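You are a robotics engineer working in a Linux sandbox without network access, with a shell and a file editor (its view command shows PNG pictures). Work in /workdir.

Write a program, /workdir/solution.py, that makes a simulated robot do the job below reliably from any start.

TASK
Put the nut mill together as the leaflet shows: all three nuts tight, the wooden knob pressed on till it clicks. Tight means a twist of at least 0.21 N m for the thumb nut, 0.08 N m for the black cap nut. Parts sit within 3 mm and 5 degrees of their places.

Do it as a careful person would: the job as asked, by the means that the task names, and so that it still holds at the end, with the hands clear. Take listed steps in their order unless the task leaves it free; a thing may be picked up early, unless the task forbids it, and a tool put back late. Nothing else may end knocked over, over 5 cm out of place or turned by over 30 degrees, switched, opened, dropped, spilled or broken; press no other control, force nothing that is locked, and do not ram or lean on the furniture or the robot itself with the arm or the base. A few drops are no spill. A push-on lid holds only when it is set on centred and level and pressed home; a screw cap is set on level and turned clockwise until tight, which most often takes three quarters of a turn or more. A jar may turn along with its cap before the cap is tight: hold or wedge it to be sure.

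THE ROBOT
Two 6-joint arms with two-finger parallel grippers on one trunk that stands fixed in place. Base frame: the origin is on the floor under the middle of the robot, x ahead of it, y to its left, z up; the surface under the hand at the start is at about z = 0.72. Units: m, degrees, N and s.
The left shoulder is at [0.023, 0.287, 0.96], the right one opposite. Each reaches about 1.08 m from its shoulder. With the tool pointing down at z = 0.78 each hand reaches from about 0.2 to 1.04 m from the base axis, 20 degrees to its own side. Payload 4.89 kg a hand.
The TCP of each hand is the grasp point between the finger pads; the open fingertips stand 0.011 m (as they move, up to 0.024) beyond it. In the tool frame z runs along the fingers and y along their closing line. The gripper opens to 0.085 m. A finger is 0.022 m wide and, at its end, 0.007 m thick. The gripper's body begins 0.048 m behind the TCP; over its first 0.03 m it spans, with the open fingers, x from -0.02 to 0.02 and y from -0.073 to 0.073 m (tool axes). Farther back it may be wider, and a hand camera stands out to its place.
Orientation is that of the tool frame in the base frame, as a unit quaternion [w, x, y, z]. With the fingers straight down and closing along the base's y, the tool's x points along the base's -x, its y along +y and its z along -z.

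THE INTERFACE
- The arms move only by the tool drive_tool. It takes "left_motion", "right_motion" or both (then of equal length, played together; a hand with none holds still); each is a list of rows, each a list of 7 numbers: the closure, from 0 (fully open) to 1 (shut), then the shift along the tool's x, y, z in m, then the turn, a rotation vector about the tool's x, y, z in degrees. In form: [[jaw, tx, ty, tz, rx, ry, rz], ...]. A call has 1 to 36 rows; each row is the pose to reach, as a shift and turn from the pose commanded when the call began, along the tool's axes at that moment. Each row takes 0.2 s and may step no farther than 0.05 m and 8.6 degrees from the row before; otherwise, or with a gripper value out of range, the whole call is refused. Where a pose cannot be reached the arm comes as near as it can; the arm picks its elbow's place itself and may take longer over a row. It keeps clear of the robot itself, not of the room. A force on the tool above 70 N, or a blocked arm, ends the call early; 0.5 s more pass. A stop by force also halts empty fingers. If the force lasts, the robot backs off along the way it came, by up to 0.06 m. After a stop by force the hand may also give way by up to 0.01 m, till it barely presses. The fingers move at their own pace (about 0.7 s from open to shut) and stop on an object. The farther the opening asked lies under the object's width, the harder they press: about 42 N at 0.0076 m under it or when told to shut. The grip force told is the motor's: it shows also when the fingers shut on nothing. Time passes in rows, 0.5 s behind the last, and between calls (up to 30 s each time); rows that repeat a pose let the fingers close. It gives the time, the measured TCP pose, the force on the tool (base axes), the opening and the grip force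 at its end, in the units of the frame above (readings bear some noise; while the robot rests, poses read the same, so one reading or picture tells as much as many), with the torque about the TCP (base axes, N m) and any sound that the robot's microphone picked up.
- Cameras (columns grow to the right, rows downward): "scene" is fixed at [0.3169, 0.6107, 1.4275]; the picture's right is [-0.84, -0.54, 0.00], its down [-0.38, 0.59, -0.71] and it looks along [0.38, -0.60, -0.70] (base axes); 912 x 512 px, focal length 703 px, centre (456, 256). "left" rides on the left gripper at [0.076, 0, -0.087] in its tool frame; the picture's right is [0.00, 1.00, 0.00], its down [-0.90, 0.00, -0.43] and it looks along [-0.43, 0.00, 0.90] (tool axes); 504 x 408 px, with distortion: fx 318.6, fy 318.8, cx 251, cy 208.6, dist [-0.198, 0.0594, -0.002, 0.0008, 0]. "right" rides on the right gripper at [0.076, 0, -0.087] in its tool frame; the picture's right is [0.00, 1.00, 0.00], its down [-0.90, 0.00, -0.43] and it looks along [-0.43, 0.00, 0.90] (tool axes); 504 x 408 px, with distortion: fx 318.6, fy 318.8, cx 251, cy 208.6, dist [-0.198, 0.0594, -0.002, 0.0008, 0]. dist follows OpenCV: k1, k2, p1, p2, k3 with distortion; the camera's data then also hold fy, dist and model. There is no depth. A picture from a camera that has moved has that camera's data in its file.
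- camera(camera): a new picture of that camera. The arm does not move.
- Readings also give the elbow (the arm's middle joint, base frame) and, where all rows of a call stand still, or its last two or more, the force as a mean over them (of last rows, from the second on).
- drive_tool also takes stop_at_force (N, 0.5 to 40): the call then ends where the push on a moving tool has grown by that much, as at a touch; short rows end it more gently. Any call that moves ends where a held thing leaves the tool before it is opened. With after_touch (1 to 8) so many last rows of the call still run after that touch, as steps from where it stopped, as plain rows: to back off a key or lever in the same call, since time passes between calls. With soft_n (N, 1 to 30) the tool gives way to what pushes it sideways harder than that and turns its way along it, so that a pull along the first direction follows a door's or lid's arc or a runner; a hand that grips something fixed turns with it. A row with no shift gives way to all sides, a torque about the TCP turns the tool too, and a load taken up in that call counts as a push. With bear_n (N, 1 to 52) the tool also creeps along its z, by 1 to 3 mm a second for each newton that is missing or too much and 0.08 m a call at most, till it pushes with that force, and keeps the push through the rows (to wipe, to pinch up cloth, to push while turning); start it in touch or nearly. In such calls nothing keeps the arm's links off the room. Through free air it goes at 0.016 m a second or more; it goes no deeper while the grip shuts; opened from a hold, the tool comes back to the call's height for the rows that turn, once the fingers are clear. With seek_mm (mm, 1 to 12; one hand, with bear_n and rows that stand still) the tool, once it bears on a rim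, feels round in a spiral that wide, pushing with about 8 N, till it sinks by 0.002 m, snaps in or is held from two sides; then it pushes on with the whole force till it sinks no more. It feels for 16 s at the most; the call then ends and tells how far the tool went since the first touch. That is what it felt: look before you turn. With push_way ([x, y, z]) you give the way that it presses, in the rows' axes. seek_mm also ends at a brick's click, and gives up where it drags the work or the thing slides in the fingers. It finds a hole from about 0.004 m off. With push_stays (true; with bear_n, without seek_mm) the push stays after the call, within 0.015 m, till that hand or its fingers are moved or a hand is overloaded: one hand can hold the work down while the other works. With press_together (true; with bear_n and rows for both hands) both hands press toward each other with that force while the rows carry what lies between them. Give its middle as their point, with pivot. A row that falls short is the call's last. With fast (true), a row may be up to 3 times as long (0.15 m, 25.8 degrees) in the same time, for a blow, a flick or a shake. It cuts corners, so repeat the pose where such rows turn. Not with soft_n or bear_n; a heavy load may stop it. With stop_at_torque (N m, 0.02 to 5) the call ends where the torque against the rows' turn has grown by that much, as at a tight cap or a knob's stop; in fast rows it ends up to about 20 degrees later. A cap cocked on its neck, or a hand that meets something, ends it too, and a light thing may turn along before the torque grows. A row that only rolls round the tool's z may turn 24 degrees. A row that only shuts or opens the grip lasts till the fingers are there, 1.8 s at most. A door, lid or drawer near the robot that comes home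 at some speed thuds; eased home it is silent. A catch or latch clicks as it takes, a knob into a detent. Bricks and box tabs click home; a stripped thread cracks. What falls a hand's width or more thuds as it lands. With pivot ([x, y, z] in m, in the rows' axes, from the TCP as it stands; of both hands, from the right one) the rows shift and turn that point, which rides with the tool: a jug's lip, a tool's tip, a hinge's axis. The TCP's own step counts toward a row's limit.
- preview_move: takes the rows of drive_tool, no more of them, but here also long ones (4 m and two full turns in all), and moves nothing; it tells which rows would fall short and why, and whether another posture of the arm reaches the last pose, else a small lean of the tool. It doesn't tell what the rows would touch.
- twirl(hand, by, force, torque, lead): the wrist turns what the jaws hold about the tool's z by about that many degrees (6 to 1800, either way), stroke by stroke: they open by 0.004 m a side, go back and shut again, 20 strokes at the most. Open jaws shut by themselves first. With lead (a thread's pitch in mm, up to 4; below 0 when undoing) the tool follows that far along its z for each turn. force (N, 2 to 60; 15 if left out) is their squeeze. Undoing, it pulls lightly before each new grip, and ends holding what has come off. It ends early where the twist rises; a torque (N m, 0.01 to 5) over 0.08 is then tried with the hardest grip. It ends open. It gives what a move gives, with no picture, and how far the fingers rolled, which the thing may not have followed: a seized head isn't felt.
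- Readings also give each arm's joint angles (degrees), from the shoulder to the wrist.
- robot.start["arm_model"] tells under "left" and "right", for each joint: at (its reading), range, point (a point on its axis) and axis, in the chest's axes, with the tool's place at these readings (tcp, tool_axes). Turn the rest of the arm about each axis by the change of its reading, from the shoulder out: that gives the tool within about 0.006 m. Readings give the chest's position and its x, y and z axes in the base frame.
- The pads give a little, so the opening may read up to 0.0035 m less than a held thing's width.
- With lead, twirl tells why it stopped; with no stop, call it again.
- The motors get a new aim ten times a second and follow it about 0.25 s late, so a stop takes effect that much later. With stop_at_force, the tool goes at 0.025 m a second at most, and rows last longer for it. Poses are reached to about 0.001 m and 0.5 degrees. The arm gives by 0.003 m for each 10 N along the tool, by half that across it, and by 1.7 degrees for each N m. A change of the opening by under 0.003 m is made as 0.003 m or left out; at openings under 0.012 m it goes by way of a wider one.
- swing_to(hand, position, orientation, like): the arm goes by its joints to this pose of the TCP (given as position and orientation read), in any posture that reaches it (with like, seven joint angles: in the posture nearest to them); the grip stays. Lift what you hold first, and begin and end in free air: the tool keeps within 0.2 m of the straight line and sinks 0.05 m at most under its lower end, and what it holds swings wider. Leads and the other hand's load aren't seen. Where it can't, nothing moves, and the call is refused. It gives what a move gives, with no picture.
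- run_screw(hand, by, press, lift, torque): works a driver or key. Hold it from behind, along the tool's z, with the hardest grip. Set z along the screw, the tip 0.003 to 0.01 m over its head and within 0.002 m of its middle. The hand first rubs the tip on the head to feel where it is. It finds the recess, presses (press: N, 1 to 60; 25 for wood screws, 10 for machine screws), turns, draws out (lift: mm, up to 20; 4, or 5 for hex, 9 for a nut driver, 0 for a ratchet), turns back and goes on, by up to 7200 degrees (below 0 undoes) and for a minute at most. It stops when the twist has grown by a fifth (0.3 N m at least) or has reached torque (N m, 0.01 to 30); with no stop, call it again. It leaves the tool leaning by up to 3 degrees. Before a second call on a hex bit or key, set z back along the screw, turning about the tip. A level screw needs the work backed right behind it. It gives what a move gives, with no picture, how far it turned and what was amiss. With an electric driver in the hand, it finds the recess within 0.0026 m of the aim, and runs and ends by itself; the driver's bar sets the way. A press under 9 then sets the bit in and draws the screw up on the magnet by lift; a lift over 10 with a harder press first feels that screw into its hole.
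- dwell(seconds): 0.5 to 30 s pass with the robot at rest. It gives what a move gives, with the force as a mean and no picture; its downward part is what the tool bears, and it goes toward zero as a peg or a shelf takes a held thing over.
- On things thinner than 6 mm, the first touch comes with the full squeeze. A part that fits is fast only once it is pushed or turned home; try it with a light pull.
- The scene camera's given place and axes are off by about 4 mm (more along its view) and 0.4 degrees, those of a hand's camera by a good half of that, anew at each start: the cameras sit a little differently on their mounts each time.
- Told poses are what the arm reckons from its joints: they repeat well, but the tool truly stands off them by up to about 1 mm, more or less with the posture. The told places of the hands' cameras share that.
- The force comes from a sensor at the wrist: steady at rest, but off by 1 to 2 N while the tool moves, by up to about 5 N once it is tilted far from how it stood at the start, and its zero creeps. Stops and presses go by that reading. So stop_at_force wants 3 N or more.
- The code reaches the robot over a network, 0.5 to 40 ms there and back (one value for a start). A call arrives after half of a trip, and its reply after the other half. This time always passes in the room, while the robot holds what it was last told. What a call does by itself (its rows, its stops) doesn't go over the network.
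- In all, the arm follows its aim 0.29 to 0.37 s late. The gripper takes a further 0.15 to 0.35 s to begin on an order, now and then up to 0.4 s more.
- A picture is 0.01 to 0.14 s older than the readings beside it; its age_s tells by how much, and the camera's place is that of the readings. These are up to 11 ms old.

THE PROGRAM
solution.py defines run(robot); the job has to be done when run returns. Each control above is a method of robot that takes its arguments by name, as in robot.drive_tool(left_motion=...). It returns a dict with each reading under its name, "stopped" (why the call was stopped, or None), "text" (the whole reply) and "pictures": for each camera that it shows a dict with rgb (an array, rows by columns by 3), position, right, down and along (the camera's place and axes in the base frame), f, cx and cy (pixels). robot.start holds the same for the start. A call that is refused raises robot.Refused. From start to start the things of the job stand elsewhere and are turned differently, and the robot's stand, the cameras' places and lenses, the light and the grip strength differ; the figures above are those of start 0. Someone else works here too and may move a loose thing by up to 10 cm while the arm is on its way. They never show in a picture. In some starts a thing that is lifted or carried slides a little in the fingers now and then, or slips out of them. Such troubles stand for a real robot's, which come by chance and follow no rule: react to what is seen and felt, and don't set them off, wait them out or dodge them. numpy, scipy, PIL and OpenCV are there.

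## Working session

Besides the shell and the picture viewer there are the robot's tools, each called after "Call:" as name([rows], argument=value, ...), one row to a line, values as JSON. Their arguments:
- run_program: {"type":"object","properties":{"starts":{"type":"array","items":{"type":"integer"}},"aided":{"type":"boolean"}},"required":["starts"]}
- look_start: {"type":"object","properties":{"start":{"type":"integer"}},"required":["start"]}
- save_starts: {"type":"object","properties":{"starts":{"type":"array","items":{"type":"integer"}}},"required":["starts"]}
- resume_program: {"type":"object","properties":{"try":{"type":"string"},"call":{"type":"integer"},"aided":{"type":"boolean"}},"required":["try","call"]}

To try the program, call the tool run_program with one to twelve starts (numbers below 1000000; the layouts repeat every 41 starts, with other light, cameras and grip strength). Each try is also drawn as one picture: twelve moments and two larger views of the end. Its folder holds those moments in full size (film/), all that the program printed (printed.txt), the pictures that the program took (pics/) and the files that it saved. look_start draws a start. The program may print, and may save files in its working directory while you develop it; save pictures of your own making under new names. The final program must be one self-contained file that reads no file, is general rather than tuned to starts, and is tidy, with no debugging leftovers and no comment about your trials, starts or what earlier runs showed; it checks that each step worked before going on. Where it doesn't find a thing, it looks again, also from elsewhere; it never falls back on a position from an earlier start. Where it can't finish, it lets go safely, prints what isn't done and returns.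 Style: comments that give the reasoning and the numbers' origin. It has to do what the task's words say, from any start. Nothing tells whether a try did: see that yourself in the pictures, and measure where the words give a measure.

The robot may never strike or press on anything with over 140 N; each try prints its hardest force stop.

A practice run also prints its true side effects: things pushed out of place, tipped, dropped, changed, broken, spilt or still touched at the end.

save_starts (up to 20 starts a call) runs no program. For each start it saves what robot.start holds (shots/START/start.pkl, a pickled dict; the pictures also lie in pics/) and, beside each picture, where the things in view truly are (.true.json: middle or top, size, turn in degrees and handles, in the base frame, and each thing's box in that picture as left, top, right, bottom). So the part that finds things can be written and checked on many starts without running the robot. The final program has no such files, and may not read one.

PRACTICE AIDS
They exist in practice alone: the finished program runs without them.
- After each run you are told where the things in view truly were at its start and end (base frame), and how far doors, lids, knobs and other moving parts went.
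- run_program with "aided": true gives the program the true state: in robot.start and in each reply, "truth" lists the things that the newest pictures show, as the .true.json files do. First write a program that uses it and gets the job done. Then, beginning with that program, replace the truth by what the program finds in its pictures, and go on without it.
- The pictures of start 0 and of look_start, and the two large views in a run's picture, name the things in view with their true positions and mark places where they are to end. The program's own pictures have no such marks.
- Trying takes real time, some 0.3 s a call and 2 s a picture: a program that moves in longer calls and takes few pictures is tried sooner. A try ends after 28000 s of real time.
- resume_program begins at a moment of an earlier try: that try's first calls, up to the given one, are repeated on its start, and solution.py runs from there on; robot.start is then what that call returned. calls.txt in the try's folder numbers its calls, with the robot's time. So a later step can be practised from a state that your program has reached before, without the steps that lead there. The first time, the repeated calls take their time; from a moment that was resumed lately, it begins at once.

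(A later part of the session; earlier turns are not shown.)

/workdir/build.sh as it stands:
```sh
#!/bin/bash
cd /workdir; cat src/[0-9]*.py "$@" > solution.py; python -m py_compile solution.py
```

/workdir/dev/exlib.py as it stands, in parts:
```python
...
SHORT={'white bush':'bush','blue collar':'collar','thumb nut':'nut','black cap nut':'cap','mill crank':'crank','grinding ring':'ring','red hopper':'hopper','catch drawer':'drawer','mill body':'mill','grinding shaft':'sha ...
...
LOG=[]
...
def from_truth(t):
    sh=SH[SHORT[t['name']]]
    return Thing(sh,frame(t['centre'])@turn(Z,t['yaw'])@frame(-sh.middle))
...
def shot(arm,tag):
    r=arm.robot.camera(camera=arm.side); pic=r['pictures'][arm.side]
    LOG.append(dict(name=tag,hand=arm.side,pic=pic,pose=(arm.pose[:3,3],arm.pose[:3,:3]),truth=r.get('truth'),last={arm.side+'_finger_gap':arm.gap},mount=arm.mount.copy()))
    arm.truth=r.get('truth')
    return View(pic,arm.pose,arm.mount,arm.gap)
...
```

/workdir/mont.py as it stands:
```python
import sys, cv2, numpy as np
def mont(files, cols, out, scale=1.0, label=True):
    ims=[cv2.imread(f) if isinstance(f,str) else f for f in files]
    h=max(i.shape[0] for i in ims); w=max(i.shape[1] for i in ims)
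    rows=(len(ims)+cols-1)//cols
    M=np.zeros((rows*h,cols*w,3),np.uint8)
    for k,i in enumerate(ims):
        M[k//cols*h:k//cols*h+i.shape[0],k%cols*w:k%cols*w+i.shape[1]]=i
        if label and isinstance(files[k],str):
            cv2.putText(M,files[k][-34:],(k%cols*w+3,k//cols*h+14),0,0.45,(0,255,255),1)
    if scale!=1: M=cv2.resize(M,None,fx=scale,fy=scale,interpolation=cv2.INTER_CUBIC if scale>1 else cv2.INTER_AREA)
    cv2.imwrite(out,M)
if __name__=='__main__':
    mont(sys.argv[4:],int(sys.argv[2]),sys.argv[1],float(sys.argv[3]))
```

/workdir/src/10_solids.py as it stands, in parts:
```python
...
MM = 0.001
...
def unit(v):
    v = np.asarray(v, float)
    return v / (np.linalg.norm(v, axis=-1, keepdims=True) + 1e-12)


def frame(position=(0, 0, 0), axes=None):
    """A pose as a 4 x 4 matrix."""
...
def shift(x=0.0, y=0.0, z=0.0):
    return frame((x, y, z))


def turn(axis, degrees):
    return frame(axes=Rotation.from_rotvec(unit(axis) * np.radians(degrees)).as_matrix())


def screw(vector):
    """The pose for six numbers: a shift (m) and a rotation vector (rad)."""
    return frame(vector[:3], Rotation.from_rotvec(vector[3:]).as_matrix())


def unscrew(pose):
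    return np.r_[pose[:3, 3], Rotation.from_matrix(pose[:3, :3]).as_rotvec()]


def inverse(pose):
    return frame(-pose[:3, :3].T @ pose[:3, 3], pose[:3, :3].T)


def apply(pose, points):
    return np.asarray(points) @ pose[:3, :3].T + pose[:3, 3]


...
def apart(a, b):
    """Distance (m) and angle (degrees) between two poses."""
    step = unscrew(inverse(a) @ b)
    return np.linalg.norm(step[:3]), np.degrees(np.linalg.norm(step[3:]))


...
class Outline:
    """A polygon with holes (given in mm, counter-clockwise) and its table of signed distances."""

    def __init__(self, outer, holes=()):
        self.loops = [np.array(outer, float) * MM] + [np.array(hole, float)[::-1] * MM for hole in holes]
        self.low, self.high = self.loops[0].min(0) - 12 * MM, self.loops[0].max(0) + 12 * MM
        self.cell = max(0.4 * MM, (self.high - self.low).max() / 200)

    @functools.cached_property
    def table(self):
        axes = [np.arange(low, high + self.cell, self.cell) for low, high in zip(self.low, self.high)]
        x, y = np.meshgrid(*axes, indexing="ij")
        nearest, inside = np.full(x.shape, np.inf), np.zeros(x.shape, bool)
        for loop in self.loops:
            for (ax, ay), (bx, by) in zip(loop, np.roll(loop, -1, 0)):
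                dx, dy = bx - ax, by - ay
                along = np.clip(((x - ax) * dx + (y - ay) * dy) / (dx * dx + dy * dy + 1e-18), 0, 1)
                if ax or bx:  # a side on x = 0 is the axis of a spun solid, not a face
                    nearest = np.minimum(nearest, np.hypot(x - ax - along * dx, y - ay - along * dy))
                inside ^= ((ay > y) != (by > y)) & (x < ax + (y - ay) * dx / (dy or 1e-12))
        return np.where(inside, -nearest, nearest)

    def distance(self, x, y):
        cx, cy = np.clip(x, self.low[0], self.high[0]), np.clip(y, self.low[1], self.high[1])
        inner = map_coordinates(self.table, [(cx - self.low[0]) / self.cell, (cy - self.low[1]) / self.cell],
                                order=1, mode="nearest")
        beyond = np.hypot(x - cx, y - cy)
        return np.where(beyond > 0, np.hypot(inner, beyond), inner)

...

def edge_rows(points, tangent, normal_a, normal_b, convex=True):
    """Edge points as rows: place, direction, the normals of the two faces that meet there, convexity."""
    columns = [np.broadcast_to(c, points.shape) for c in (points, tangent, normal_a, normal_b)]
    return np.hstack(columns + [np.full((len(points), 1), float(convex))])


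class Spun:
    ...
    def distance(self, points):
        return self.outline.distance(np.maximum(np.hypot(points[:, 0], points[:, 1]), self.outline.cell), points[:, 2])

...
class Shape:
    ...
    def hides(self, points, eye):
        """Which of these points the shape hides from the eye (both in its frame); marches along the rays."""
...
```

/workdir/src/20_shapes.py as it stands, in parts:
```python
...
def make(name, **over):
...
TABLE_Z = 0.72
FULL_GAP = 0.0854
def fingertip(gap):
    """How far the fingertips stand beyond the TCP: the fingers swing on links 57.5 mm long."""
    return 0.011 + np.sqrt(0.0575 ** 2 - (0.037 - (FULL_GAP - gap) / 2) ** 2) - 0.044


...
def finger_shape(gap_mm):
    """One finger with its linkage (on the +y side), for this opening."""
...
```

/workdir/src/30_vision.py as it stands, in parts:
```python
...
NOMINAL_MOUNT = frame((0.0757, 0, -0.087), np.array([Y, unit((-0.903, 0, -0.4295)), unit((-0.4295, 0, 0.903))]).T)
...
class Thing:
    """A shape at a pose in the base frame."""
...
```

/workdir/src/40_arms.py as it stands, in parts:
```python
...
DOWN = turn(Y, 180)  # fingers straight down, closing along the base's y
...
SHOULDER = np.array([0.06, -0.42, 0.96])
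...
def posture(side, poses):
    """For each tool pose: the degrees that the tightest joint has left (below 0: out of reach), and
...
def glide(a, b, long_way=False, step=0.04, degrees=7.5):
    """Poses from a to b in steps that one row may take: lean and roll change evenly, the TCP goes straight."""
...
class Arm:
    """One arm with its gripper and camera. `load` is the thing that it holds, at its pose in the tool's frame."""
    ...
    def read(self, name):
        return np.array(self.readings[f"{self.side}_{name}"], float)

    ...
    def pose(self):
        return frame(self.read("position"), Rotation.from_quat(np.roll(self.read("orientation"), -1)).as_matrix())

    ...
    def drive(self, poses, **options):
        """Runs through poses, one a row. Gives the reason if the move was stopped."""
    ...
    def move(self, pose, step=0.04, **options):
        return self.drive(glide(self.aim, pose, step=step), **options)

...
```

```bash
cd /workdir
cat > src/50_room.py <<'EOF'


# ---------------------------------------------------------------- keeping clear of things

def thinned(points, cell):
    """One point out of each cube of this size."""
    return points[np.unique(np.round(points / cell), axis=0, return_index=True)[1]]


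@functools.cache
def hand_balls(gap_mm):
    """The gripper with its camera as balls (x, y, z, radius) in the tool's frame; the fingers are bare points."""
    skin = finger_shape(gap_mm).skin
    near_tip = skin[:, 2] > fingertip(gap_mm * MM) - 30 * MM
    pads, links = skin[near_tip], thinned(skin[~near_tip], 8 * MM)
    finger = np.vstack([np.c_[pads, np.zeros(len(pads))], np.c_[links, np.full(len(links), 3 * MM)]])
    body = [(0, 0, z, 45) for z in range(-130, -300, -25)] + [(81, 0, -99, 31), (53, 0, -112, 24), (-43, 0, -102, 28)]
    return np.vstack([finger, finger * (1, -1, 1, 1), np.array(body) * MM])


def arm_balls(side, pose, gap):
    """The hand, wrist and forearm as balls in the base frame."""
    hand, links = hand_balls(round(gap / MM)), posture(side, pose)[1][0]
    return np.vstack([np.c_[apply(pose, hand[:, :3]), hand[:, 3]], np.c_[links, np.full(len(links), 0.062)]])


def skin_balls(thing):
    return np.c_[apply(thing.pose, thing.shape.sparse_skin), np.zeros(len(thing.shape.sparse_skin))]


def clearance(balls, things, enough=0.02):
    """The least distance from the balls to the table and the things; more than `enough` isn't told apart."""
    least = min(enough, np.min(balls[:, 2] - balls[:, 3]) - TABLE_Z)
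    for thing in things:
        local = apply(inverse(thing.pose), balls[:, :3])
        low, high = thing.shape.bounds
        near = np.max(np.maximum(low - local, local - high), axis=1) - balls[:, 3] < least
        if near.any():
            least = min(least, np.min(thing.shape.distance(local[near]) - balls[near, 3]))
    return least


def other_arm_gap(balls, other):
    """Roughly how far the balls stay from the other arm."""
    theirs = arm_balls(other.side, other.aim, other.opening)
    ours, theirs = (np.vstack([b[:-18:40], b[-18:]]) for b in (balls, theirs))
    return np.min(np.linalg.norm(ours[:, None, :3] - theirs[:, :3], axis=2) - ours[:, 3:] - theirs[:, 3])


def route(arm, goal, things, other):
    """The rows of the lowest way to the goal that is in reach and clear of everything, or None."""
    start, gap = arm.aim, max(arm.gap, arm.opening) if arm.load is None else arm.gap
    home = SHOULDER * (1, -1 if arm.side == "left" else 1, 1)

    def raised(pose, height, inward):
        pull = unit((home - pose[:3, 3]) * (1, 1, 0)) * inward
        return shift(pull[0], pull[1], max(0, height - pose[2, 3])) @ pose

    def clear(pose):
        # 15 mm cover the corners that the lagging arm cuts; near its ends the way may be as tight as they are.
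        room = min(15 * MM, 0.25 * min(np.linalg.norm(pose[:3, 3] - end[:3, 3]) for end in (start, goal)))
        balls = arm_balls(arm.side, pose, gap)
        if arm.load is not None:
            balls = np.vstack([skin_balls(Thing(arm.load.shape, pose @ arm.load.pose)), balls])
        return clearance(balls, things) >= room and other_arm_gap(balls, other) > room

    lowest = min(start[2, 3], goal[2, 3])
    for inward, height in itertools.product((0, 0.04, 0.1), np.arange(lowest, 1.12, 0.025)):
        corners = [raised(start, height, inward), raised(goal, height, inward)]
        for long_way in (False, True):
            legs = glide(start, corners[0]), glide(*corners, long_way), glide(corners[1], goal)
            rows = legs[0] + legs[1] + legs[2]
            if arm.reaches(rows):
                halfway = [a @ screw(unscrew(inverse(a) @ b) / 2) for a, b in zip([start] + rows, rows)]
                if all(clear(pose) for pose in rows + halfway):
                    # A corner is held for one more row, so that the arm catches up before it turns off.
                    return legs[0] + legs[0][-1:] * (len(legs[0]) > 1) + legs[1] + legs[1][-1:] * (len(legs[2]) > 1) + legs[2]
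                break
    return None


def in_sight(points, eye, things):
    """The share of the points that no thing hides from the eye."""
    shown = np.ones(len(points), bool)
    for thing in things:
        into = inverse(thing.pose)
        shown &= ~thing.shape.hides(apply(into, points), apply(into, eye))
    return shown.mean()


def camera_axes(azimuth, slant, roll):
    """The axes of a camera that stands off the vertical by `slant`, toward `azimuth`, and looks back at the origin."""
    return turn(Z, azimuth) @ turn(Y, slant) @ turn(Z, roll - azimuth) @ frame(axes=np.array([Y, X, -Z]).T)


VIEW_AXES = np.array([camera_axes(azimuth, slant, roll) for slant in (0, 14, 27, 40)
                      for azimuth in range(0, 360, 30 if slant else 360) for roll in range(0, 360, 20)])


def viewpoints(arm, target, distance):
    """All tool poses in reach from which the camera looks at the target, with the camera's axes for each."""
    cameras = VIEW_AXES.copy()
    cameras[:, :3, 3] = target - distance * cameras[:, :3, 2]
    tools = cameras @ inverse(arm.mount)
    fit_for_use = (posture(arm.side, tools)[0] > 8) & (tools[:, 2, 2] < -np.cos(np.radians(55)))
    return tools[fit_for_use], cameras[fit_for_use]


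def turned_from(poses, pose):
    """The angles (degrees) between many orientations and one."""
    return np.degrees(np.arccos(np.clip((np.einsum("nij,ij->n", poses[:, :3, :3], pose[:3, :3]) - 1) / 2, -1, 1)))
EOF
python - <<'EOF'
s=open('/workdir/src/10_solids.py').read()
s=s.replace('''    @functools.cached_property
    def middle(self):
        return (self.skin.min(0) + self.skin.max(0)) / 2
''','''    @functools.cached_property
    def sparse_skin(self):
        return thinned(self.skin, 2.5 * self.step)

    @functools.cached_property
    def bounds(self):
        return self.skin.min(0), self.skin.max(0)

    @functools.cached_property
    def middle(self):
        return np.mean(self.bounds, axis=0)
''')
r=open('/workdir/src/50_room.py').read()
a=r.index("def thinned"); b=r.index("@functools.cache\ndef hand_balls")
s=s.replace("def edge_rows(",r[a:b]+"def edge_rows(")
open('/workdir/src/50_room.py','w').write(r[:a]+r[b:]); open('/workdir/src/10_solids.py','w').write(s)
EOF
cat > dev/ex8.py <<'EOF'

def main(robot):
    L,R=Arm(robot,'left'),Arm(robot,'right'); other={L:R,R:L}
    things=[]
    def visit(arm,target,dist,want,tag):
        tools,cams=viewpoints(arm,np.array(target),dist)
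        cost=turned_from(cams,want) if want is not None else turned_from(tools,arm.aim)*.3+np.degrees(np.arccos(np.clip(-cams[:,2,2],-1,1)))*.5
        for i in np.argsort(cost)[:40]:
            if clearance(arm_balls(arm.side,tools[i],FULL_GAP),things)<.019: continue
            rows=route(arm,tools[i],things,other[arm])
            if rows:
                s=arm.drive(rows)
                if s: print('STOP',tag,s)
                return shot(arm,tag)
        print('no view',tag)
    PK={L:frame((.42,.45,1.0))@DOWN,R:frame((.42,-.45,1.0))@DOWN}
    for a in(L,R): LOG.append(dict(name='start',hand=a.side,pic=robot.start['pictures'][a.side],pose=(a.pose[:3,3],a.pose[:3,:3]),truth=robot.start['truth']))
    L.move(PK[L])
    visit(R,(.76,-.08,.76),.42,camera_axes(180,14,0),'wide')
    m=from_truth([t for t in R.truth if t['name']=='mill body'][0]); things.append(m)
    for arm,sg in((R,1),(L,-1)):
        c=np.array([m.middle[0]-.01,m.middle[1]-.28*sg,.73]); T={}
        for az,sl,ro,d in((90,14,0,.36),(180,27,-40,.36),(-90,27,-100,.33),(0,14,-40,.33),(-90,14,60,.35),(150,27,120,.33)):
            if visit(arm,c,d,camera_axes(az*sg,sl,ro*sg),'survey'):
                for t in arm.truth:
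                    if t['name'] in SHORT and t['name']!='mill body' and (t['centre'][1]-m.middle[1])*sg<0: T[t['name'],tuple(np.round(t['centre'],2))]=t
        ts=list(T.values()); things+= [from_truth(t) for t in ts if t['name'] in('red hopper','catch drawer') or t['name']=='grinding shaft' and t['tilt']<20]
        for t in sorted(ts,key=lambda t:t['centre'][1]):
            if t['tilt']>8 or t['name'] in('black cap nut','grinding ring'): visit(arm,t['centre'],.16+max(t['size'])*.6,None,t['name'])
        arm.drive(route(arm,PK[arm],things,other[arm]))
EOF
./build.sh dev/exlib.py dev/ex8.py
cat > t6.py <<'EOF'
from devlib import *
import time
class FA:
    side='right'; mount=NOMINAL_MOUNT; aim=frame((.65,-.38,1.02))@DOWN; gap=opening=FULL_GAP; load=None
    reaches=Arm.reaches
R=FA(); L=FA(); L.side='left'; L.aim=frame((.42,.45,1.0))@DOWN
print(len(hand_balls(85)),len(VIEW_AXES))
for mx,my in((.7,-.1),(.88,-.1)):
  m=Thing(make('mill'),shift(mx,my,.72)@turn(Z,-90))
  for arm,o,sg in((R,L,1),(L,R,-1)):
    a0=arm.aim
    for az,sl,ro,d in((90,14,0,.36),(180,27,-40,.36),(-90,27,-100,.33),(0,14,-40,.33),(-90,14,60,.35),(150,27,120,.33)):
        t=time.time(); tools,cams=viewpoints(arm,np.array([mx,my-.28*sg,.73]),d); c=turned_from(cams,camera_axes(az*sg,sl,ro*sg)); i=np.argmin(c)
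        rows=route(arm,tools[i],[m],o); print(arm.side,len(tools),round(c[i]),tools[i][:3,3],tools[i][:3,2],rows and len(rows),round(time.time()-t,2)); arm.aim=tools[i]
    arm.aim=a0
EOF
python t6.py
```

```text
1110 666
right 453 0 [ 0.73 -0.32  0.97] [-0.43 -0.22 -0.88] 7 0.16
right 453 0 [ 0.61 -0.4   0.96] [ 0.12  0.28 -0.95] 13 0.03
right 471 0 [ 0.69 -0.51  0.91] [ 0.07  0.79 -0.61] 16 0.04
right 471 0 [ 0.78 -0.4   0.94] [-0.54  0.28 -0.8 ] 18 0.04
right 456 0 [ 0.72 -0.41  0.97] [-0.21 -0.14 -0.97] 21 0.05
right 471 0 [ 0.6  -0.3   0.91] [ 0.53 -0.56 -0.64] 18 0.04
left 422 0 [0.73 0.12 0.97] [-0.43  0.22 -0.88] 14 0.03
left 422 0 [0.61 0.2  0.96] [ 0.12 -0.28 -0.95] 13 0.03
left 442 0 [0.69 0.31 0.91] [ 0.07 -0.79 -0.61] 16 0.03
left 442 0 [0.78 0.2  0.94] [-0.54 -0.28 -0.8 ] 18 0.04
left 429 0 [0.72 0.21 0.97] [-0.21  0.14 -0.97] 21 0.04
left 442 0 [0.6  0.1  0.91] [ 0.53  0.56 -0.64] 18 0.04
right 298 14 [ 0.86 -0.35  0.98] [-0.23 -0.11 -0.97] 8 0.15
right 298 0 [ 0.79 -0.4   0.96] [ 0.12  0.28 -0.95] 12 0.03
right 306 0 [ 0.87 -0.51  0.91] [ 0.07  0.79 -0.61] 16 0.03
right 306 24 [ 0.88 -0.35  0.95] [-0.21  0.08 -0.97] 18 0.04
right 302 7 [ 0.87 -0.4   0.97] [-0.1  -0.17 -0.98] 18 0.04
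right 306 0 [ 0.78 -0.3   0.91] [ 0.53 -0.56 -0.64] 17 0.04
left 259 23 [0.81 0.12 0.96] [-0.04  0.23 -0.97] 15 0.03
left 259 0 [0.79 0.2  0.96] [ 0.12 -0.28 -0.95] 11 0.02
left 270 0 [0.87 0.31 0.91] [ 0.07 -0.79 -0.61] 16 0.03
left 270 24 [0.88 0.25 0.94] [-0.22 -0.46 -0.86] 16 0.03
left 261 7 [0.87 0.2  0.97] [-0.1   0.17 -0.98] 21 0.04
left 270 0 [0.78 0.1  0.91] [ 0.53  0.56 -0.64] 17 0.04
```

```bash
cd /workdir && ls && ls src dev runs && wc -l src/*.py dev/*.py
```

```text
__pycache__
build.sh
dev
devlib.py
meas.py
mont.py
pics
runs
shots
solution.py
src
start0
t1.py
t2.py
t3.py
t4.py
t5.py
t6.py
tr.py
v
dev:
base.py
ex1.py
ex2.py
ex3.py
ex4.py
ex5.py
ex6.py
ex7.py
ex8.py
exlib.py

runs:
004_start1
005_start1
006_start20
007_start5
008_start0
008_start11
008_start3
008_start7
009_start9
010_start20
010_start33
011_start5
012_start5
013_start5
014_start5
015_start5
016_start5
017_start5

src:
10_solids.py
20_shapes.py
30_vision.py
40_arms.py
50_room.py
  334 src/10_solids.py
  100 src/20_shapes.py
  199 src/30_vision.py
  117 src/40_arms.py
  106 src/50_room.py
   61 dev/base.py
   42 dev/ex1.py
   24 dev/ex2.py
   34 dev/ex3.py
   22 dev/ex4.py
   20 dev/ex5.py
   24 dev/ex6.py
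   68 dev/ex7.py
   30 dev/ex8.py
   87 dev/exlib.py
 1268 total
```

```bash
cd /workdir && cat src/10_solids.py src/20_shapes.py
```

```text
import functools
import itertools

import cv2
import numpy as np
from scipy.ndimage import map_coordinates
from scipy.spatial.transform import Rotation

MM = 0.001
X, Y, Z = np.eye(3)


# ---------------------------------------------------------------- rigid frames

def unit(v):
    v = np.asarray(v, float)
    return v / (np.linalg.norm(v, axis=-1, keepdims=True) + 1e-12)


def frame(position=(0, 0, 0), axes=None):
    """A pose as a 4 x 4 matrix."""
    pose = np.eye(4)
    pose[:3, 3] = position
    if axes is not None:
        pose[:3, :3] = axes
    return pose


def shift(x=0.0, y=0.0, z=0.0):
    return frame((x, y, z))


def turn(axis, degrees):
    return frame(axes=Rotation.from_rotvec(unit(axis) * np.radians(degrees)).as_matrix())


def screw(vector):
    """The pose for six numbers: a shift (m) and a rotation vector (rad)."""
    return frame(vector[:3], Rotation.from_rotvec(vector[3:]).as_matrix())


def unscrew(pose):
    return np.r_[pose[:3, 3], Rotation.from_matrix(pose[:3, :3]).as_rotvec()]


def inverse(pose):
    return frame(-pose[:3, :3].T @ pose[:3, 3], pose[:3, :3].T)


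def apply(pose, points):
    return np.asarray(points) @ pose[:3, :3].T + pose[:3, 3]


def angle_between(a, b):
    return np.degrees(np.arccos(np.clip(unit(a) @ unit(b), -1, 1)))


def swing(a, b):
    """The shortest turn that brings direction a onto direction b."""
    axis = np.cross(a, b)
    if np.linalg.norm(axis) < 1e-9:
        axis = np.cross(a, X if abs(unit(a)[0]) < 0.9 else Y)
    return turn(axis, angle_between(a, b))


def about(point, rotation):
    """A rotation, carried out around a point."""
    return frame(point) @ rotation @ frame(-np.asarray(point))


def heading(pose):
    return np.degrees(np.arctan2(pose[1, 0], pose[0, 0]))


def wrap(degrees, period=360.0):
    return (degrees + period / 2) % period - period / 2


def apart(a, b):
    """Distance (m) and angle (degrees) between two poses."""
    step = unscrew(inverse(a) @ b)
    return np.linalg.norm(step[:3]), np.degrees(np.linalg.norm(step[3:]))


# ---------------------------------------------------------------- solids
# A solid is a flat outline that is either spun or extruded. It tells the signed distance of any
# point (for collisions and lines of sight) and lists points on its edges and faces (for pictures).

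def arc(x, y, radius, start=0, end=360, pieces=32):
    angles = np.radians(np.linspace(start, end, pieces + 1))
    points = np.c_[x + radius * np.cos(angles), y + radius * np.sin(angles)]
    return points[:-1] if abs(end - start) == 360 else points


def rectangle(x0, x1, y0, y1, radius=0):
    if not radius:
        return np.array([(x1, y1), (x0, y1), (x0, y0), (x1, y0)], float)
    middles = rectangle(x0 + radius, x1 - radius, y0 + radius, y1 - radius)
    return np.vstack([arc(x, y, radius, 90 * k, 90 * k + 90, 5) for k, (x, y) in enumerate(middles)])


class Outline:
    """A polygon with holes (given in mm, counter-clockwise) and its table of signed distances."""

    def __init__(self, outer, holes=()):
        self.loops = [np.array(outer, float) * MM] + [np.array(hole, float)[::-1] * MM for hole in holes]
        self.low, self.high = self.loops[0].min(0) - 12 * MM, self.loops[0].max(0) + 12 * MM
        self.cell = max(0.4 * MM, (self.high - self.low).max() / 200)

    def table(self):
        axes = [np.arange(low, high + self.cell, self.cell) for low, high in zip(self.low, self.high)]
        x, y = np.meshgrid(*axes, indexing="ij")
        nearest, inside = np.full(x.shape, np.inf), np.zeros(x.shape, bool)
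        for loop in self.loops:
            for (ax, ay), (bx, by) in zip(loop, np.roll(loop, -1, 0)):
                dx, dy = bx - ax, by - ay
                along = np.clip(((x - ax) * dx + (y - ay) * dy) / (dx * dx + dy * dy + 1e-18), 0, 1)
                if ax or bx:  # a side on x = 0 is the axis of a spun solid, not a face
                    nearest = np.minimum(nearest, np.hypot(x - ax - along * dx, y - ay - along * dy))
                inside ^= ((ay > y) != (by > y)) & (x < ax + (y - ay) * dx / (dy or 1e-12))
        return np.where(inside, -nearest, nearest)

    def distance(self, x, y):
        cx, cy = np.clip(x, self.low[0], self.high[0]), np.clip(y, self.low[1], self.high[1])
        inner = map_coordinates(self.table, [(cx - self.low[0]) / self.cell, (cy - self.low[1]) / self.cell],
                                order=1, mode="nearest")
        beyond = np.hypot(x - cx, y - cy)
        return np.where(beyond > 0, np.hypot(inner, beyond), inner)

    def sides(self):
        """Each side as: start, end, its outward normal and that of the side before."""
        for loop in self.loops:
            ends = np.roll(loop, -1, 0)
            normals = unit(ends - loop)[:, ::-1] * (1, -1)
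            yield from zip(loop, ends, normals, np.roll(normals, 1, 0))


def spaced(a, b, step):
    count = max(1, round(np.linalg.norm(np.subtract(b, a)) / step + 0.123))
    return a + np.outer((np.arange(count) + 0.5) / count, np.subtract(b, a))


def thinned(points, cell):
    """One point out of each cube of this size."""
    return points[np.unique(np.round(points / cell), axis=0, return_index=True)[1]]


def edge_rows(points, tangent, normal_a, normal_b, convex=True):
    """Edge points as rows: place, direction, the normals of the two faces that meet there, convexity."""
    columns = [np.broadcast_to(c, points.shape) for c in (points, tangent, normal_a, normal_b)]
    return np.hstack(columns + [np.full((len(points), 1), float(convex))])


class Spun:
    """A profile of (radius, height) corners, spun about the z axis of the pose `at`."""

    def __init__(self, profile, at=np.eye(4), colour=None):
        self.outline, self.at, self.colour = Outline(profile), at, colour

    def distance(self, points):
        return self.outline.distance(np.maximum(np.hypot(points[:, 0], points[:, 1]), self.outline.cell), points[:, 2])

    @staticmethod
    def spin(pair, angles):
        return np.c_[pair[0] * np.cos(angles), pair[0] * np.sin(angles), np.full(len(angles), pair[1])]

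    @staticmethod
    def round_about(radius, step, least):
        count = max(least, round(2 * np.pi * radius / step))
        return (np.arange(count) + 0.5) * 2 * np.pi / count

    def edges(self, step):
        # Lines along the profile, 5 degrees apart: those at the limb become the outline in a picture.
        lines, half = np.radians(np.arange(0, 360, 5)), np.radians(2.5)
        for a, b, normal, before in self.outline.sides():
            if a[0] > 0:
                angles = self.round_about(a[0], step, 12)
                yield edge_rows(self.spin(a, angles), self.spin((1, 0), angles + np.pi / 2), self.spin(normal, angles),
                                self.spin(before, angles), before[0] * normal[1] - before[1] * normal[0] > 0)
            if normal[0] > 0.1:
                for point in spaced(a, b, step):
                    yield edge_rows(self.spin(point, lines), self.spin(unit(b - a), lines),
                                    self.spin(normal, lines + half), self.spin(normal, lines - half))

    def faces(self, step):
        for a, b, normal, _ in self.outline.sides():
            if a[0] or b[0]:
                for point in spaced(a, b, step):
                    angles = self.round_about(point[0], step, 4)
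                    yield np.c_[self.spin(point, angles), self.spin(normal, angles)]


class Slab:
    """An outline in the x-y plane of the pose `at`, extruded from bottom to top (mm)."""

    def __init__(self, outer, bottom, top, holes=(), at=np.eye(4), colour=None):
        self.outline, self.bottom, self.top = Outline(outer, holes), bottom * MM, top * MM
        self.at, self.colour = at, colour

    def distance(self, points):
        across = self.outline.distance(points[:, 0], points[:, 1])
        along = np.maximum(self.bottom - points[:, 2], points[:, 2] - self.top)
        return np.where((across > 0) & (along > 0), np.hypot(across, along), np.maximum(across, along))

    def rim(self, step):
        """Points round the outline, with their normals; of very short sides only some give one."""
        walked = 0.0
        for a, b, normal, _ in self.outline.sides():
            walked += np.linalg.norm(b - a)
            if walked > 0.6 * step:
                walked = 0.0
                yield spaced(np.r_[a, 0], np.r_[b, 0], step), np.r_[normal, 0]

    def edges(self, step):
        for points, normal in self.rim(step):
            for height, face in ((self.bottom, -Z), (self.top, Z)):
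                yield edge_rows(points + height * Z, np.cross(Z, normal), normal, face)
        for a, _, normal, before in self.outline.sides():
            yield edge_rows(spaced(np.r_[a, self.bottom], np.r_[a, self.top], step), Z, np.r_[normal, 0],
                            np.r_[before, 0], before[0] * normal[1] - before[1] * normal[0] > 0)

    def faces(self, step):
        for points, normal in self.rim(step):
            for height in spaced(self.bottom * Z, self.top * Z, step):
                yield np.c_[points + height, np.tile(normal, (len(points), 1))]
        low, high = self.outline.loops[0].min(0), self.outline.loops[0].max(0)
        x, y = (grid.ravel() for grid in np.meshgrid(*spaced(low, high, step * 1.4).T))
        flat = np.c_[x, y, 0 * x][self.outline.distance(x, y) < -0.5 * MM]
        for height, face in ((self.bottom, -Z), (self.top, Z)):
            yield np.c_[flat + height * Z, np.tile(face, (len(flat), 1))]


def box(x0, x1, y0, y1, z0, z1, **more):
    return Slab(rectangle(x0, x1, y0, y1), z0, z1, **more)


def rod(radius, bottom, top, **more):
    return Spun([(0, bottom), (radius, bottom), (radius, top), (0, top)], **more)


class Shape:
    """A rigid union of solids. `folds` is its symmetry about z: 0 for round, else how often it repeats."""

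    def __init__(self, name, solids, step=2.0, folds=1, colour=None):
        self.name, self.solids, self.step, self.folds, self.colour = name, solids, step * MM, folds, colour
        self.into = [inverse(solid.at) for solid in solids]
        self.templates = {}

    def distance(self, points):
        return np.min([s.distance(apply(into, points)) for s, into in zip(self.solids, self.into)], axis=0)

    def gather(self, kind, step):
        """The edge or face rows of all solids in the shape's frame, and the solid that each belongs to."""
        blocks = []
        for solid in self.solids:
            rows = np.vstack(list(getattr(solid, kind)(step)))
            for k in range(0, rows.shape[1] - 2, 3):
                rows[:, k:k + 3] = rows[:, k:k + 3] @ solid.at[:3, :3].T
            rows[:, :3] += solid.at[:3, 3]
            blocks.append(rows)
        return np.vstack(blocks), np.repeat(np.arange(len(blocks)), [len(rows) for rows in blocks])

    def edges(self):
        rows, _ = self.gather("edges", self.step)
        return rows[self.distance(rows[:, :3] + unit(rows[:, 6:9] + rows[:, 9:12]) * 0.8 * MM) > 0.1 * MM]

    def faces(self):
        """Points on the surface with their normals, and the name of the colour at each."""
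        rows, owner = self.gather("faces", 1.5 * self.step)
        bare = self.distance(rows[:, :3] + rows[:, 3:] * 0.8 * MM) > 0.1 * MM
        return rows[bare], np.array([s.colour or self.colour or "" for s in self.solids])[owner[bare]]

    def skin(self):
        """Points all over the surface, corners included, for collision tests."""
        return np.vstack([self.faces[0][:, :3], self.edges[self.sharp(self.edges), :3]])

    def sparse_skin(self):
        return thinned(self.skin, 2.5 * self.step)

    def bounds(self):
        return self.skin.min(0), self.skin.max(0)

    def middle(self):
        return np.mean(self.bounds, axis=0)

    def radius(self):
        return np.linalg.norm(self.skin - self.middle, axis=1).max()

    @staticmethod
    def sharp(rows):
        return np.sum(rows[:, 6:9] * rows[:, 9:12], 1) < np.cos(np.radians(28))

    def hides(self, points, eye):
        """Which of these points the shape hides from the eye (both in its frame); marches along the rays."""
        rays, hidden = unit(eye - points), np.zeros(len(points), bool)
        nearest = np.sum((self.middle - points) * rays, 1)
        half = np.sqrt(np.maximum(self.radius ** 2 + nearest ** 2 - np.sum((self.middle - points) ** 2, 1), 0))
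        gone = np.maximum(nearest - half, 1.0 * MM)
        end = np.minimum(nearest + half, np.linalg.norm(eye - points, axis=1))
        for count in range(30):
            live = np.flatnonzero(~hidden & (gone < end))
            if not len(live):
                break
            free = self.distance(points[live] + rays[live] * gone[live, None])
            hidden[live] = free < -0.05 * MM
            gone[live] += np.maximum(free, (1.2 + 0.1 * count) * MM)
        return hidden

    def contour(self, eye):
        """The edge points that show from the eye: place, direction, and how sure they are to show as an edge."""
        rows = self.edges
        to_eye = eye - rows[:, :3]
        front_a, front_b = np.sum(to_eye * rows[:, 6:9], 1) > 0, np.sum(to_eye * rows[:, 9:12], 1) > 0
        limb = (front_a != front_b) & (rows[:, 12] > 0)
        shown = limb | (front_a & front_b & self.sharp(rows))
        rows, limb = rows[shown], limb[shown]
        clear = ~self.hides(rows[:, :3] + unit(rows[:, 6:9] + rows[:, 9:12]) * 0.5 * MM, eye)
        return rows[clear, :3], rows[clear, 3:6], np.where(limb, 1.0, 0.6)[clear]

    def surface(self, eye):
        """The face points that show from the eye, and their colours' names."""
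        rows, colours = self.faces
        shown = np.flatnonzero(np.sum(unit(eye - rows[:, :3]) * rows[:, 3:], 1) > 0.4)
        shown = shown[::1 + len(shown) // 300]
        shown = shown[~self.hides(rows[shown, :3] + rows[shown, 3:] * 0.5 * MM, eye)]
        return rows[shown, :3], colours[shown]


# ---------------------------------------------------------------- the things, as measured (mm)
D = dict(
    mill=dict(bx=94, by=74, bz=10, wx=73.8, wy=59.8, ox=46.2, oz=55, tz0=78, tz=92, tx=76.1, ty=62.1, hr=26.2, kw=4.5, kl=36, kz=84,
              px=63, pr=6.4, pz=146, sr=3.9, sz=168.7, cy=8.7, cz=61.5, cr=8.7, ci=6.2, ct=76),
    drawer=dict(w=45, b=54, f=-54.3, h=40.6, t=4, pw=51.8, pf=-61.8, ph=45.5, kz=24.5, kr=10.8, k0=69, k1=86, nr=5.5),
    ring=dict(r=29, rb=24.5, ri=22.2, z1=12, z2=22.3, rt=27.5, h=24, ll=35, lw=4, l0=4.2),
    hopper=dict(rf=33.4, zf=13.5, r=50.6, zr=39.5, h=52.2, ri=47.5, rs=30),
    shaft=dict(fr=4, fz=15, cr=15.7, c1=18, c2=39, ct=8.2, r=6, z1=114.5, sq=4.9, z2=127, tr=3.75, h=140),
    bridge=dict(l=77, w=16, cr=9, h=8, hr=9.85, sx=63, sr=4.5),
    nut=dict(r=14.78, rb=8.6, zb=4.2, h=15, ri=3.85),
    bush=dict(r=13.7, rb=9.45, zb=7.4, h=17.4, ri=6.25),
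    collar=dict(r=12, h=12, ri=6.5),
    crank=dict(r0=14, r1=10, l=85, h=12, sq=4.5, pr=3.9, ph=27),
    cap=dict(r=14.75, z1=13, r2=12.9, z2=17.8, h=21, ri=4),
    knob=dict(r0=12.2, z1=16.5, r1=14, r2=14.1, r3=13.75, z3=30.5, r4=11.7, z4=32.7, z5=35.4, h=36.1, ri=4.1),
    board=dict(x=150, y=105, h=8),
    pad=dict(w=11, y0=0, y1=6.5, tip=0, l=37.5, c=2),
)
FORWARD = turn(X, 90)  # z along -y


def make(name, **over):
    d = type("d", (), {**D[name], **over})
    if name == "mill":
        s = np.degrees(np.arcsin(d.kw / d.hr))
        bore = np.vstack([arc(0, 0, d.hr, -90 + s, 90 - s, 20), [(d.kw, d.kl), (-d.kw, d.kl)],
                          arc(0, 0, d.hr, 90 + s, 270 - s, 20), [(-d.kw, -d.kl), (d.kw, -d.kl)]])
        post = [(0, d.tz), (d.pr, d.tz), (d.pr, d.pz), (d.sr, d.pz), (d.sr, d.sz), (0, d.sz)]
        return Shape("mill body", [
            Slab(rectangle(-d.bx, d.bx, -d.by, d.by, 3), 0, d.bz, colour="black"),
            Slab([(d.wx, d.wy), (-d.wx, d.wy), (-d.wx, -d.wy), (-d.ox, -d.wy), (-d.ox, 50), (d.ox, 50), (d.ox, -d.wy), (d.wx, -d.wy)], d.bz, d.oz),
            Slab(rectangle(-d.wx, d.wx, -d.wy, d.wy), d.oz, d.tz0, [rectangle(-47, 47, -48, 48)]),
            Slab(rectangle(-d.tx, d.tx, -d.ty, d.ty, 3), d.tz0, d.tz, [bore]),
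            Spun(post, shift(d.px * MM), "steel"), Spun(post, shift(-d.px * MM), "steel"),
            box(-47, 47, -d.cy, d.cy, d.cz - 5, d.cz, colour="steel"),
            Spun([(d.ci, d.cz), (d.cr, d.cz), (d.cr, d.ct), (d.ci, d.ct)], colour="steel"),
        ], 4, colour="wood")
    if name == "drawer":
        return Shape("drawer", [
            Slab(rectangle(-d.w, d.w, d.f - 1, d.b), 0, d.h, [rectangle(-d.w + d.t, d.w - d.t, d.f - .5, d.b - d.t)]),
            box(-d.w + 1, d.w - 1, d.f, d.b - 1, .01, 4), box(-d.pw, d.pw, d.pf, d.f, 0, d.ph),
            Spun([(0, -d.pf), (d.nr, -d.pf), (d.nr, d.k0 - 2), (d.kr, d.k0 + 2), (d.kr, d.k1 - 1.5), (d.kr - 1.5, d.k1), (0, d.k1)],
                 shift(z=d.kz * MM) @ FORWARD, "brass")], 3, colour="brown")
    if name == "ring":
        return Shape("grinding ring", [
            Spun([(d.ri - 2, 0), (d.rb, 0), (d.rb, d.z1), (d.r, d.z1), (d.r, d.z2), (d.rt, d.h), (d.ri, d.h)]),
            box(-d.lw, d.lw, 24, d.ll, d.l0, d.z1), box(-d.lw, d.lw, -d.ll, -24, d.l0, d.z1)], 2, 2, "steel")
    if name == "hopper":
        return Shape("hopper", [Spun([(d.rs, 0), (d.rf, 0), (d.rf, d.zf - 2), (d.rf + 1.2, d.zf + 2), (d.r - 1.2, d.zr - 2), (d.r, d.zr + 2), (d.r, d.h - 1.2), (d.r - .5, d.h - .3),
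                                      ((d.r + d.ri) / 2, d.h), (d.ri + .5, d.h - .3), (d.ri, d.h - 1.2), (d.ri, d.zr + 2.5), (d.ri - 1.2, d.zr - 1.5), (d.rs + 1.2, d.zf + 2.5), (d.rs, d.zf - 1.5)])], 3, 0, "red")
    if name == "shaft":
        return Shape("grinding shaft", [
            Spun([(0, 0), (d.fr, 0), (d.fr, d.fz), (d.cr, d.fz), (d.cr, d.c1), (d.ct, d.c2), (d.r, d.c2 + 1), (d.r, d.z1), (0, d.z1)]),
            rod(d.sq, d.z1, d.z2), rod(d.tr, d.z2, d.h)], 2, 0, "steel")
    if name == "bridge":
        return Shape("bridge", [Slab(rectangle(-d.l, d.l, -d.w, d.w, d.cr), 0, d.h,
                                     [arc(0, 0, d.hr), arc(d.sx, 0, d.sr), arc(-d.sx, 0, d.sr)])], 2.5, 2, "black")
    if name in ("nut", "bush"):
        return Shape(name, [Spun([(d.ri, 0), (d.rb, 0), (d.rb, d.zb), (d.r, d.zb), (d.r, d.h), (d.ri, d.h)])], 1.5, 0,
                     "brass" if name == "nut" else "white")
    if name == "collar":
        return Shape(name, [Spun([(d.ri, 0), (d.r, 0), (d.r, d.h), (d.ri, d.h)])], 1.5, 0, "blue")
    if name == "crank":
        return Shape(name, [Slab(np.vstack([arc(0, 0, d.r0, 87.3, 272.7, 20), arc(d.l, 0, d.r1, -87.3, 87.3, 16)]), 0, d.h,
                                 [rectangle(-d.sq, d.sq, -d.sq, d.sq)]), rod(d.pr, d.h, d.ph, at=shift(d.l * MM))], 2, 1, "steel")
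    if name == "cap":
        return Shape(name, [Spun([(0, 12), (d.ri, 12), (d.ri, 0), (d.r, 0), (d.r, d.z1), (d.r2, d.z1), (d.r2, d.z2),
                                  (d.r2 * .6, d.h - (d.h - d.z2) * .33), (0, d.h)])], 1.5, 0, "black")
    if name == "knob":
        return Shape(name, [Spun([(0, 15), (d.ri, 15), (d.ri, 0), (d.r0, 0), (d.r0, d.z1), (d.r1, 21.5), (d.r2, 26), (d.r3, d.z3), (d.r4, d.z4), (6, d.z5), (0, d.h)])], 1.5, 0, "brown")
    if name == "pad":
        half = 42.65
        return Shape(name, [Slab(np.vstack([arc(d.w - d.c, 11 + d.tip - d.c, d.c, 0, 90, 4), arc(d.c - d.w, 11 + d.tip - d.c, d.c, 90, 180, 4), [(-d.w, 11 - d.l), (d.w, 11 - d.l)]]),
                                 *sorted((side * (half + d.y0), side * (half + d.y1))), at=FORWARD) for side in (1, -1)], 1.0)
    if name == "board":
        return Shape(name, [box(-d.x, d.x, -d.y, d.y, 0, d.h)], 6, 2, "wood")


TABLE_Z = 0.72
FULL_GAP = 0.0854


def fingertip(gap):
    """How far the fingertips stand beyond the TCP: the fingers swing on links 57.5 mm long."""
    return 0.011 + np.sqrt(0.0575 ** 2 - (0.037 - (FULL_GAP - gap) / 2) ** 2) - 0.044


@functools.cache
def finger_shape(gap_mm):
    """One finger with its linkage (on the +y side), for this opening."""
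    half, tip = gap_mm / 2, fingertip(gap_mm * MM) / MM
    knuckle = np.interp(gap_mm, (0, 30, 85), (64, 69, 72)), np.interp(gap_mm, (0, 30, 85), (-62, -72, -92))
    sideways = frame(axes=np.array([Y, Z, X]).T)
    return Shape("finger", [
        Slab([(half + 7.5, tip), (half, tip), (half, tip - 38), (half + 15, tip - 38), (half + 13.5, tip - 4), (half + 7.5, tip - 2)],
             -11, 11, at=sideways),
        Slab([(half + 15, tip - 33), (half + 0.1, tip - 38), (min(half, 15) + 0.1, -48), (0.1, -48), (0.1, -104), (38, -104),
              (knuckle[0] - 6, knuckle[1] - 9), knuckle, (half + 34, tip - 46)], -19, 19, at=sideways)], 3)
```

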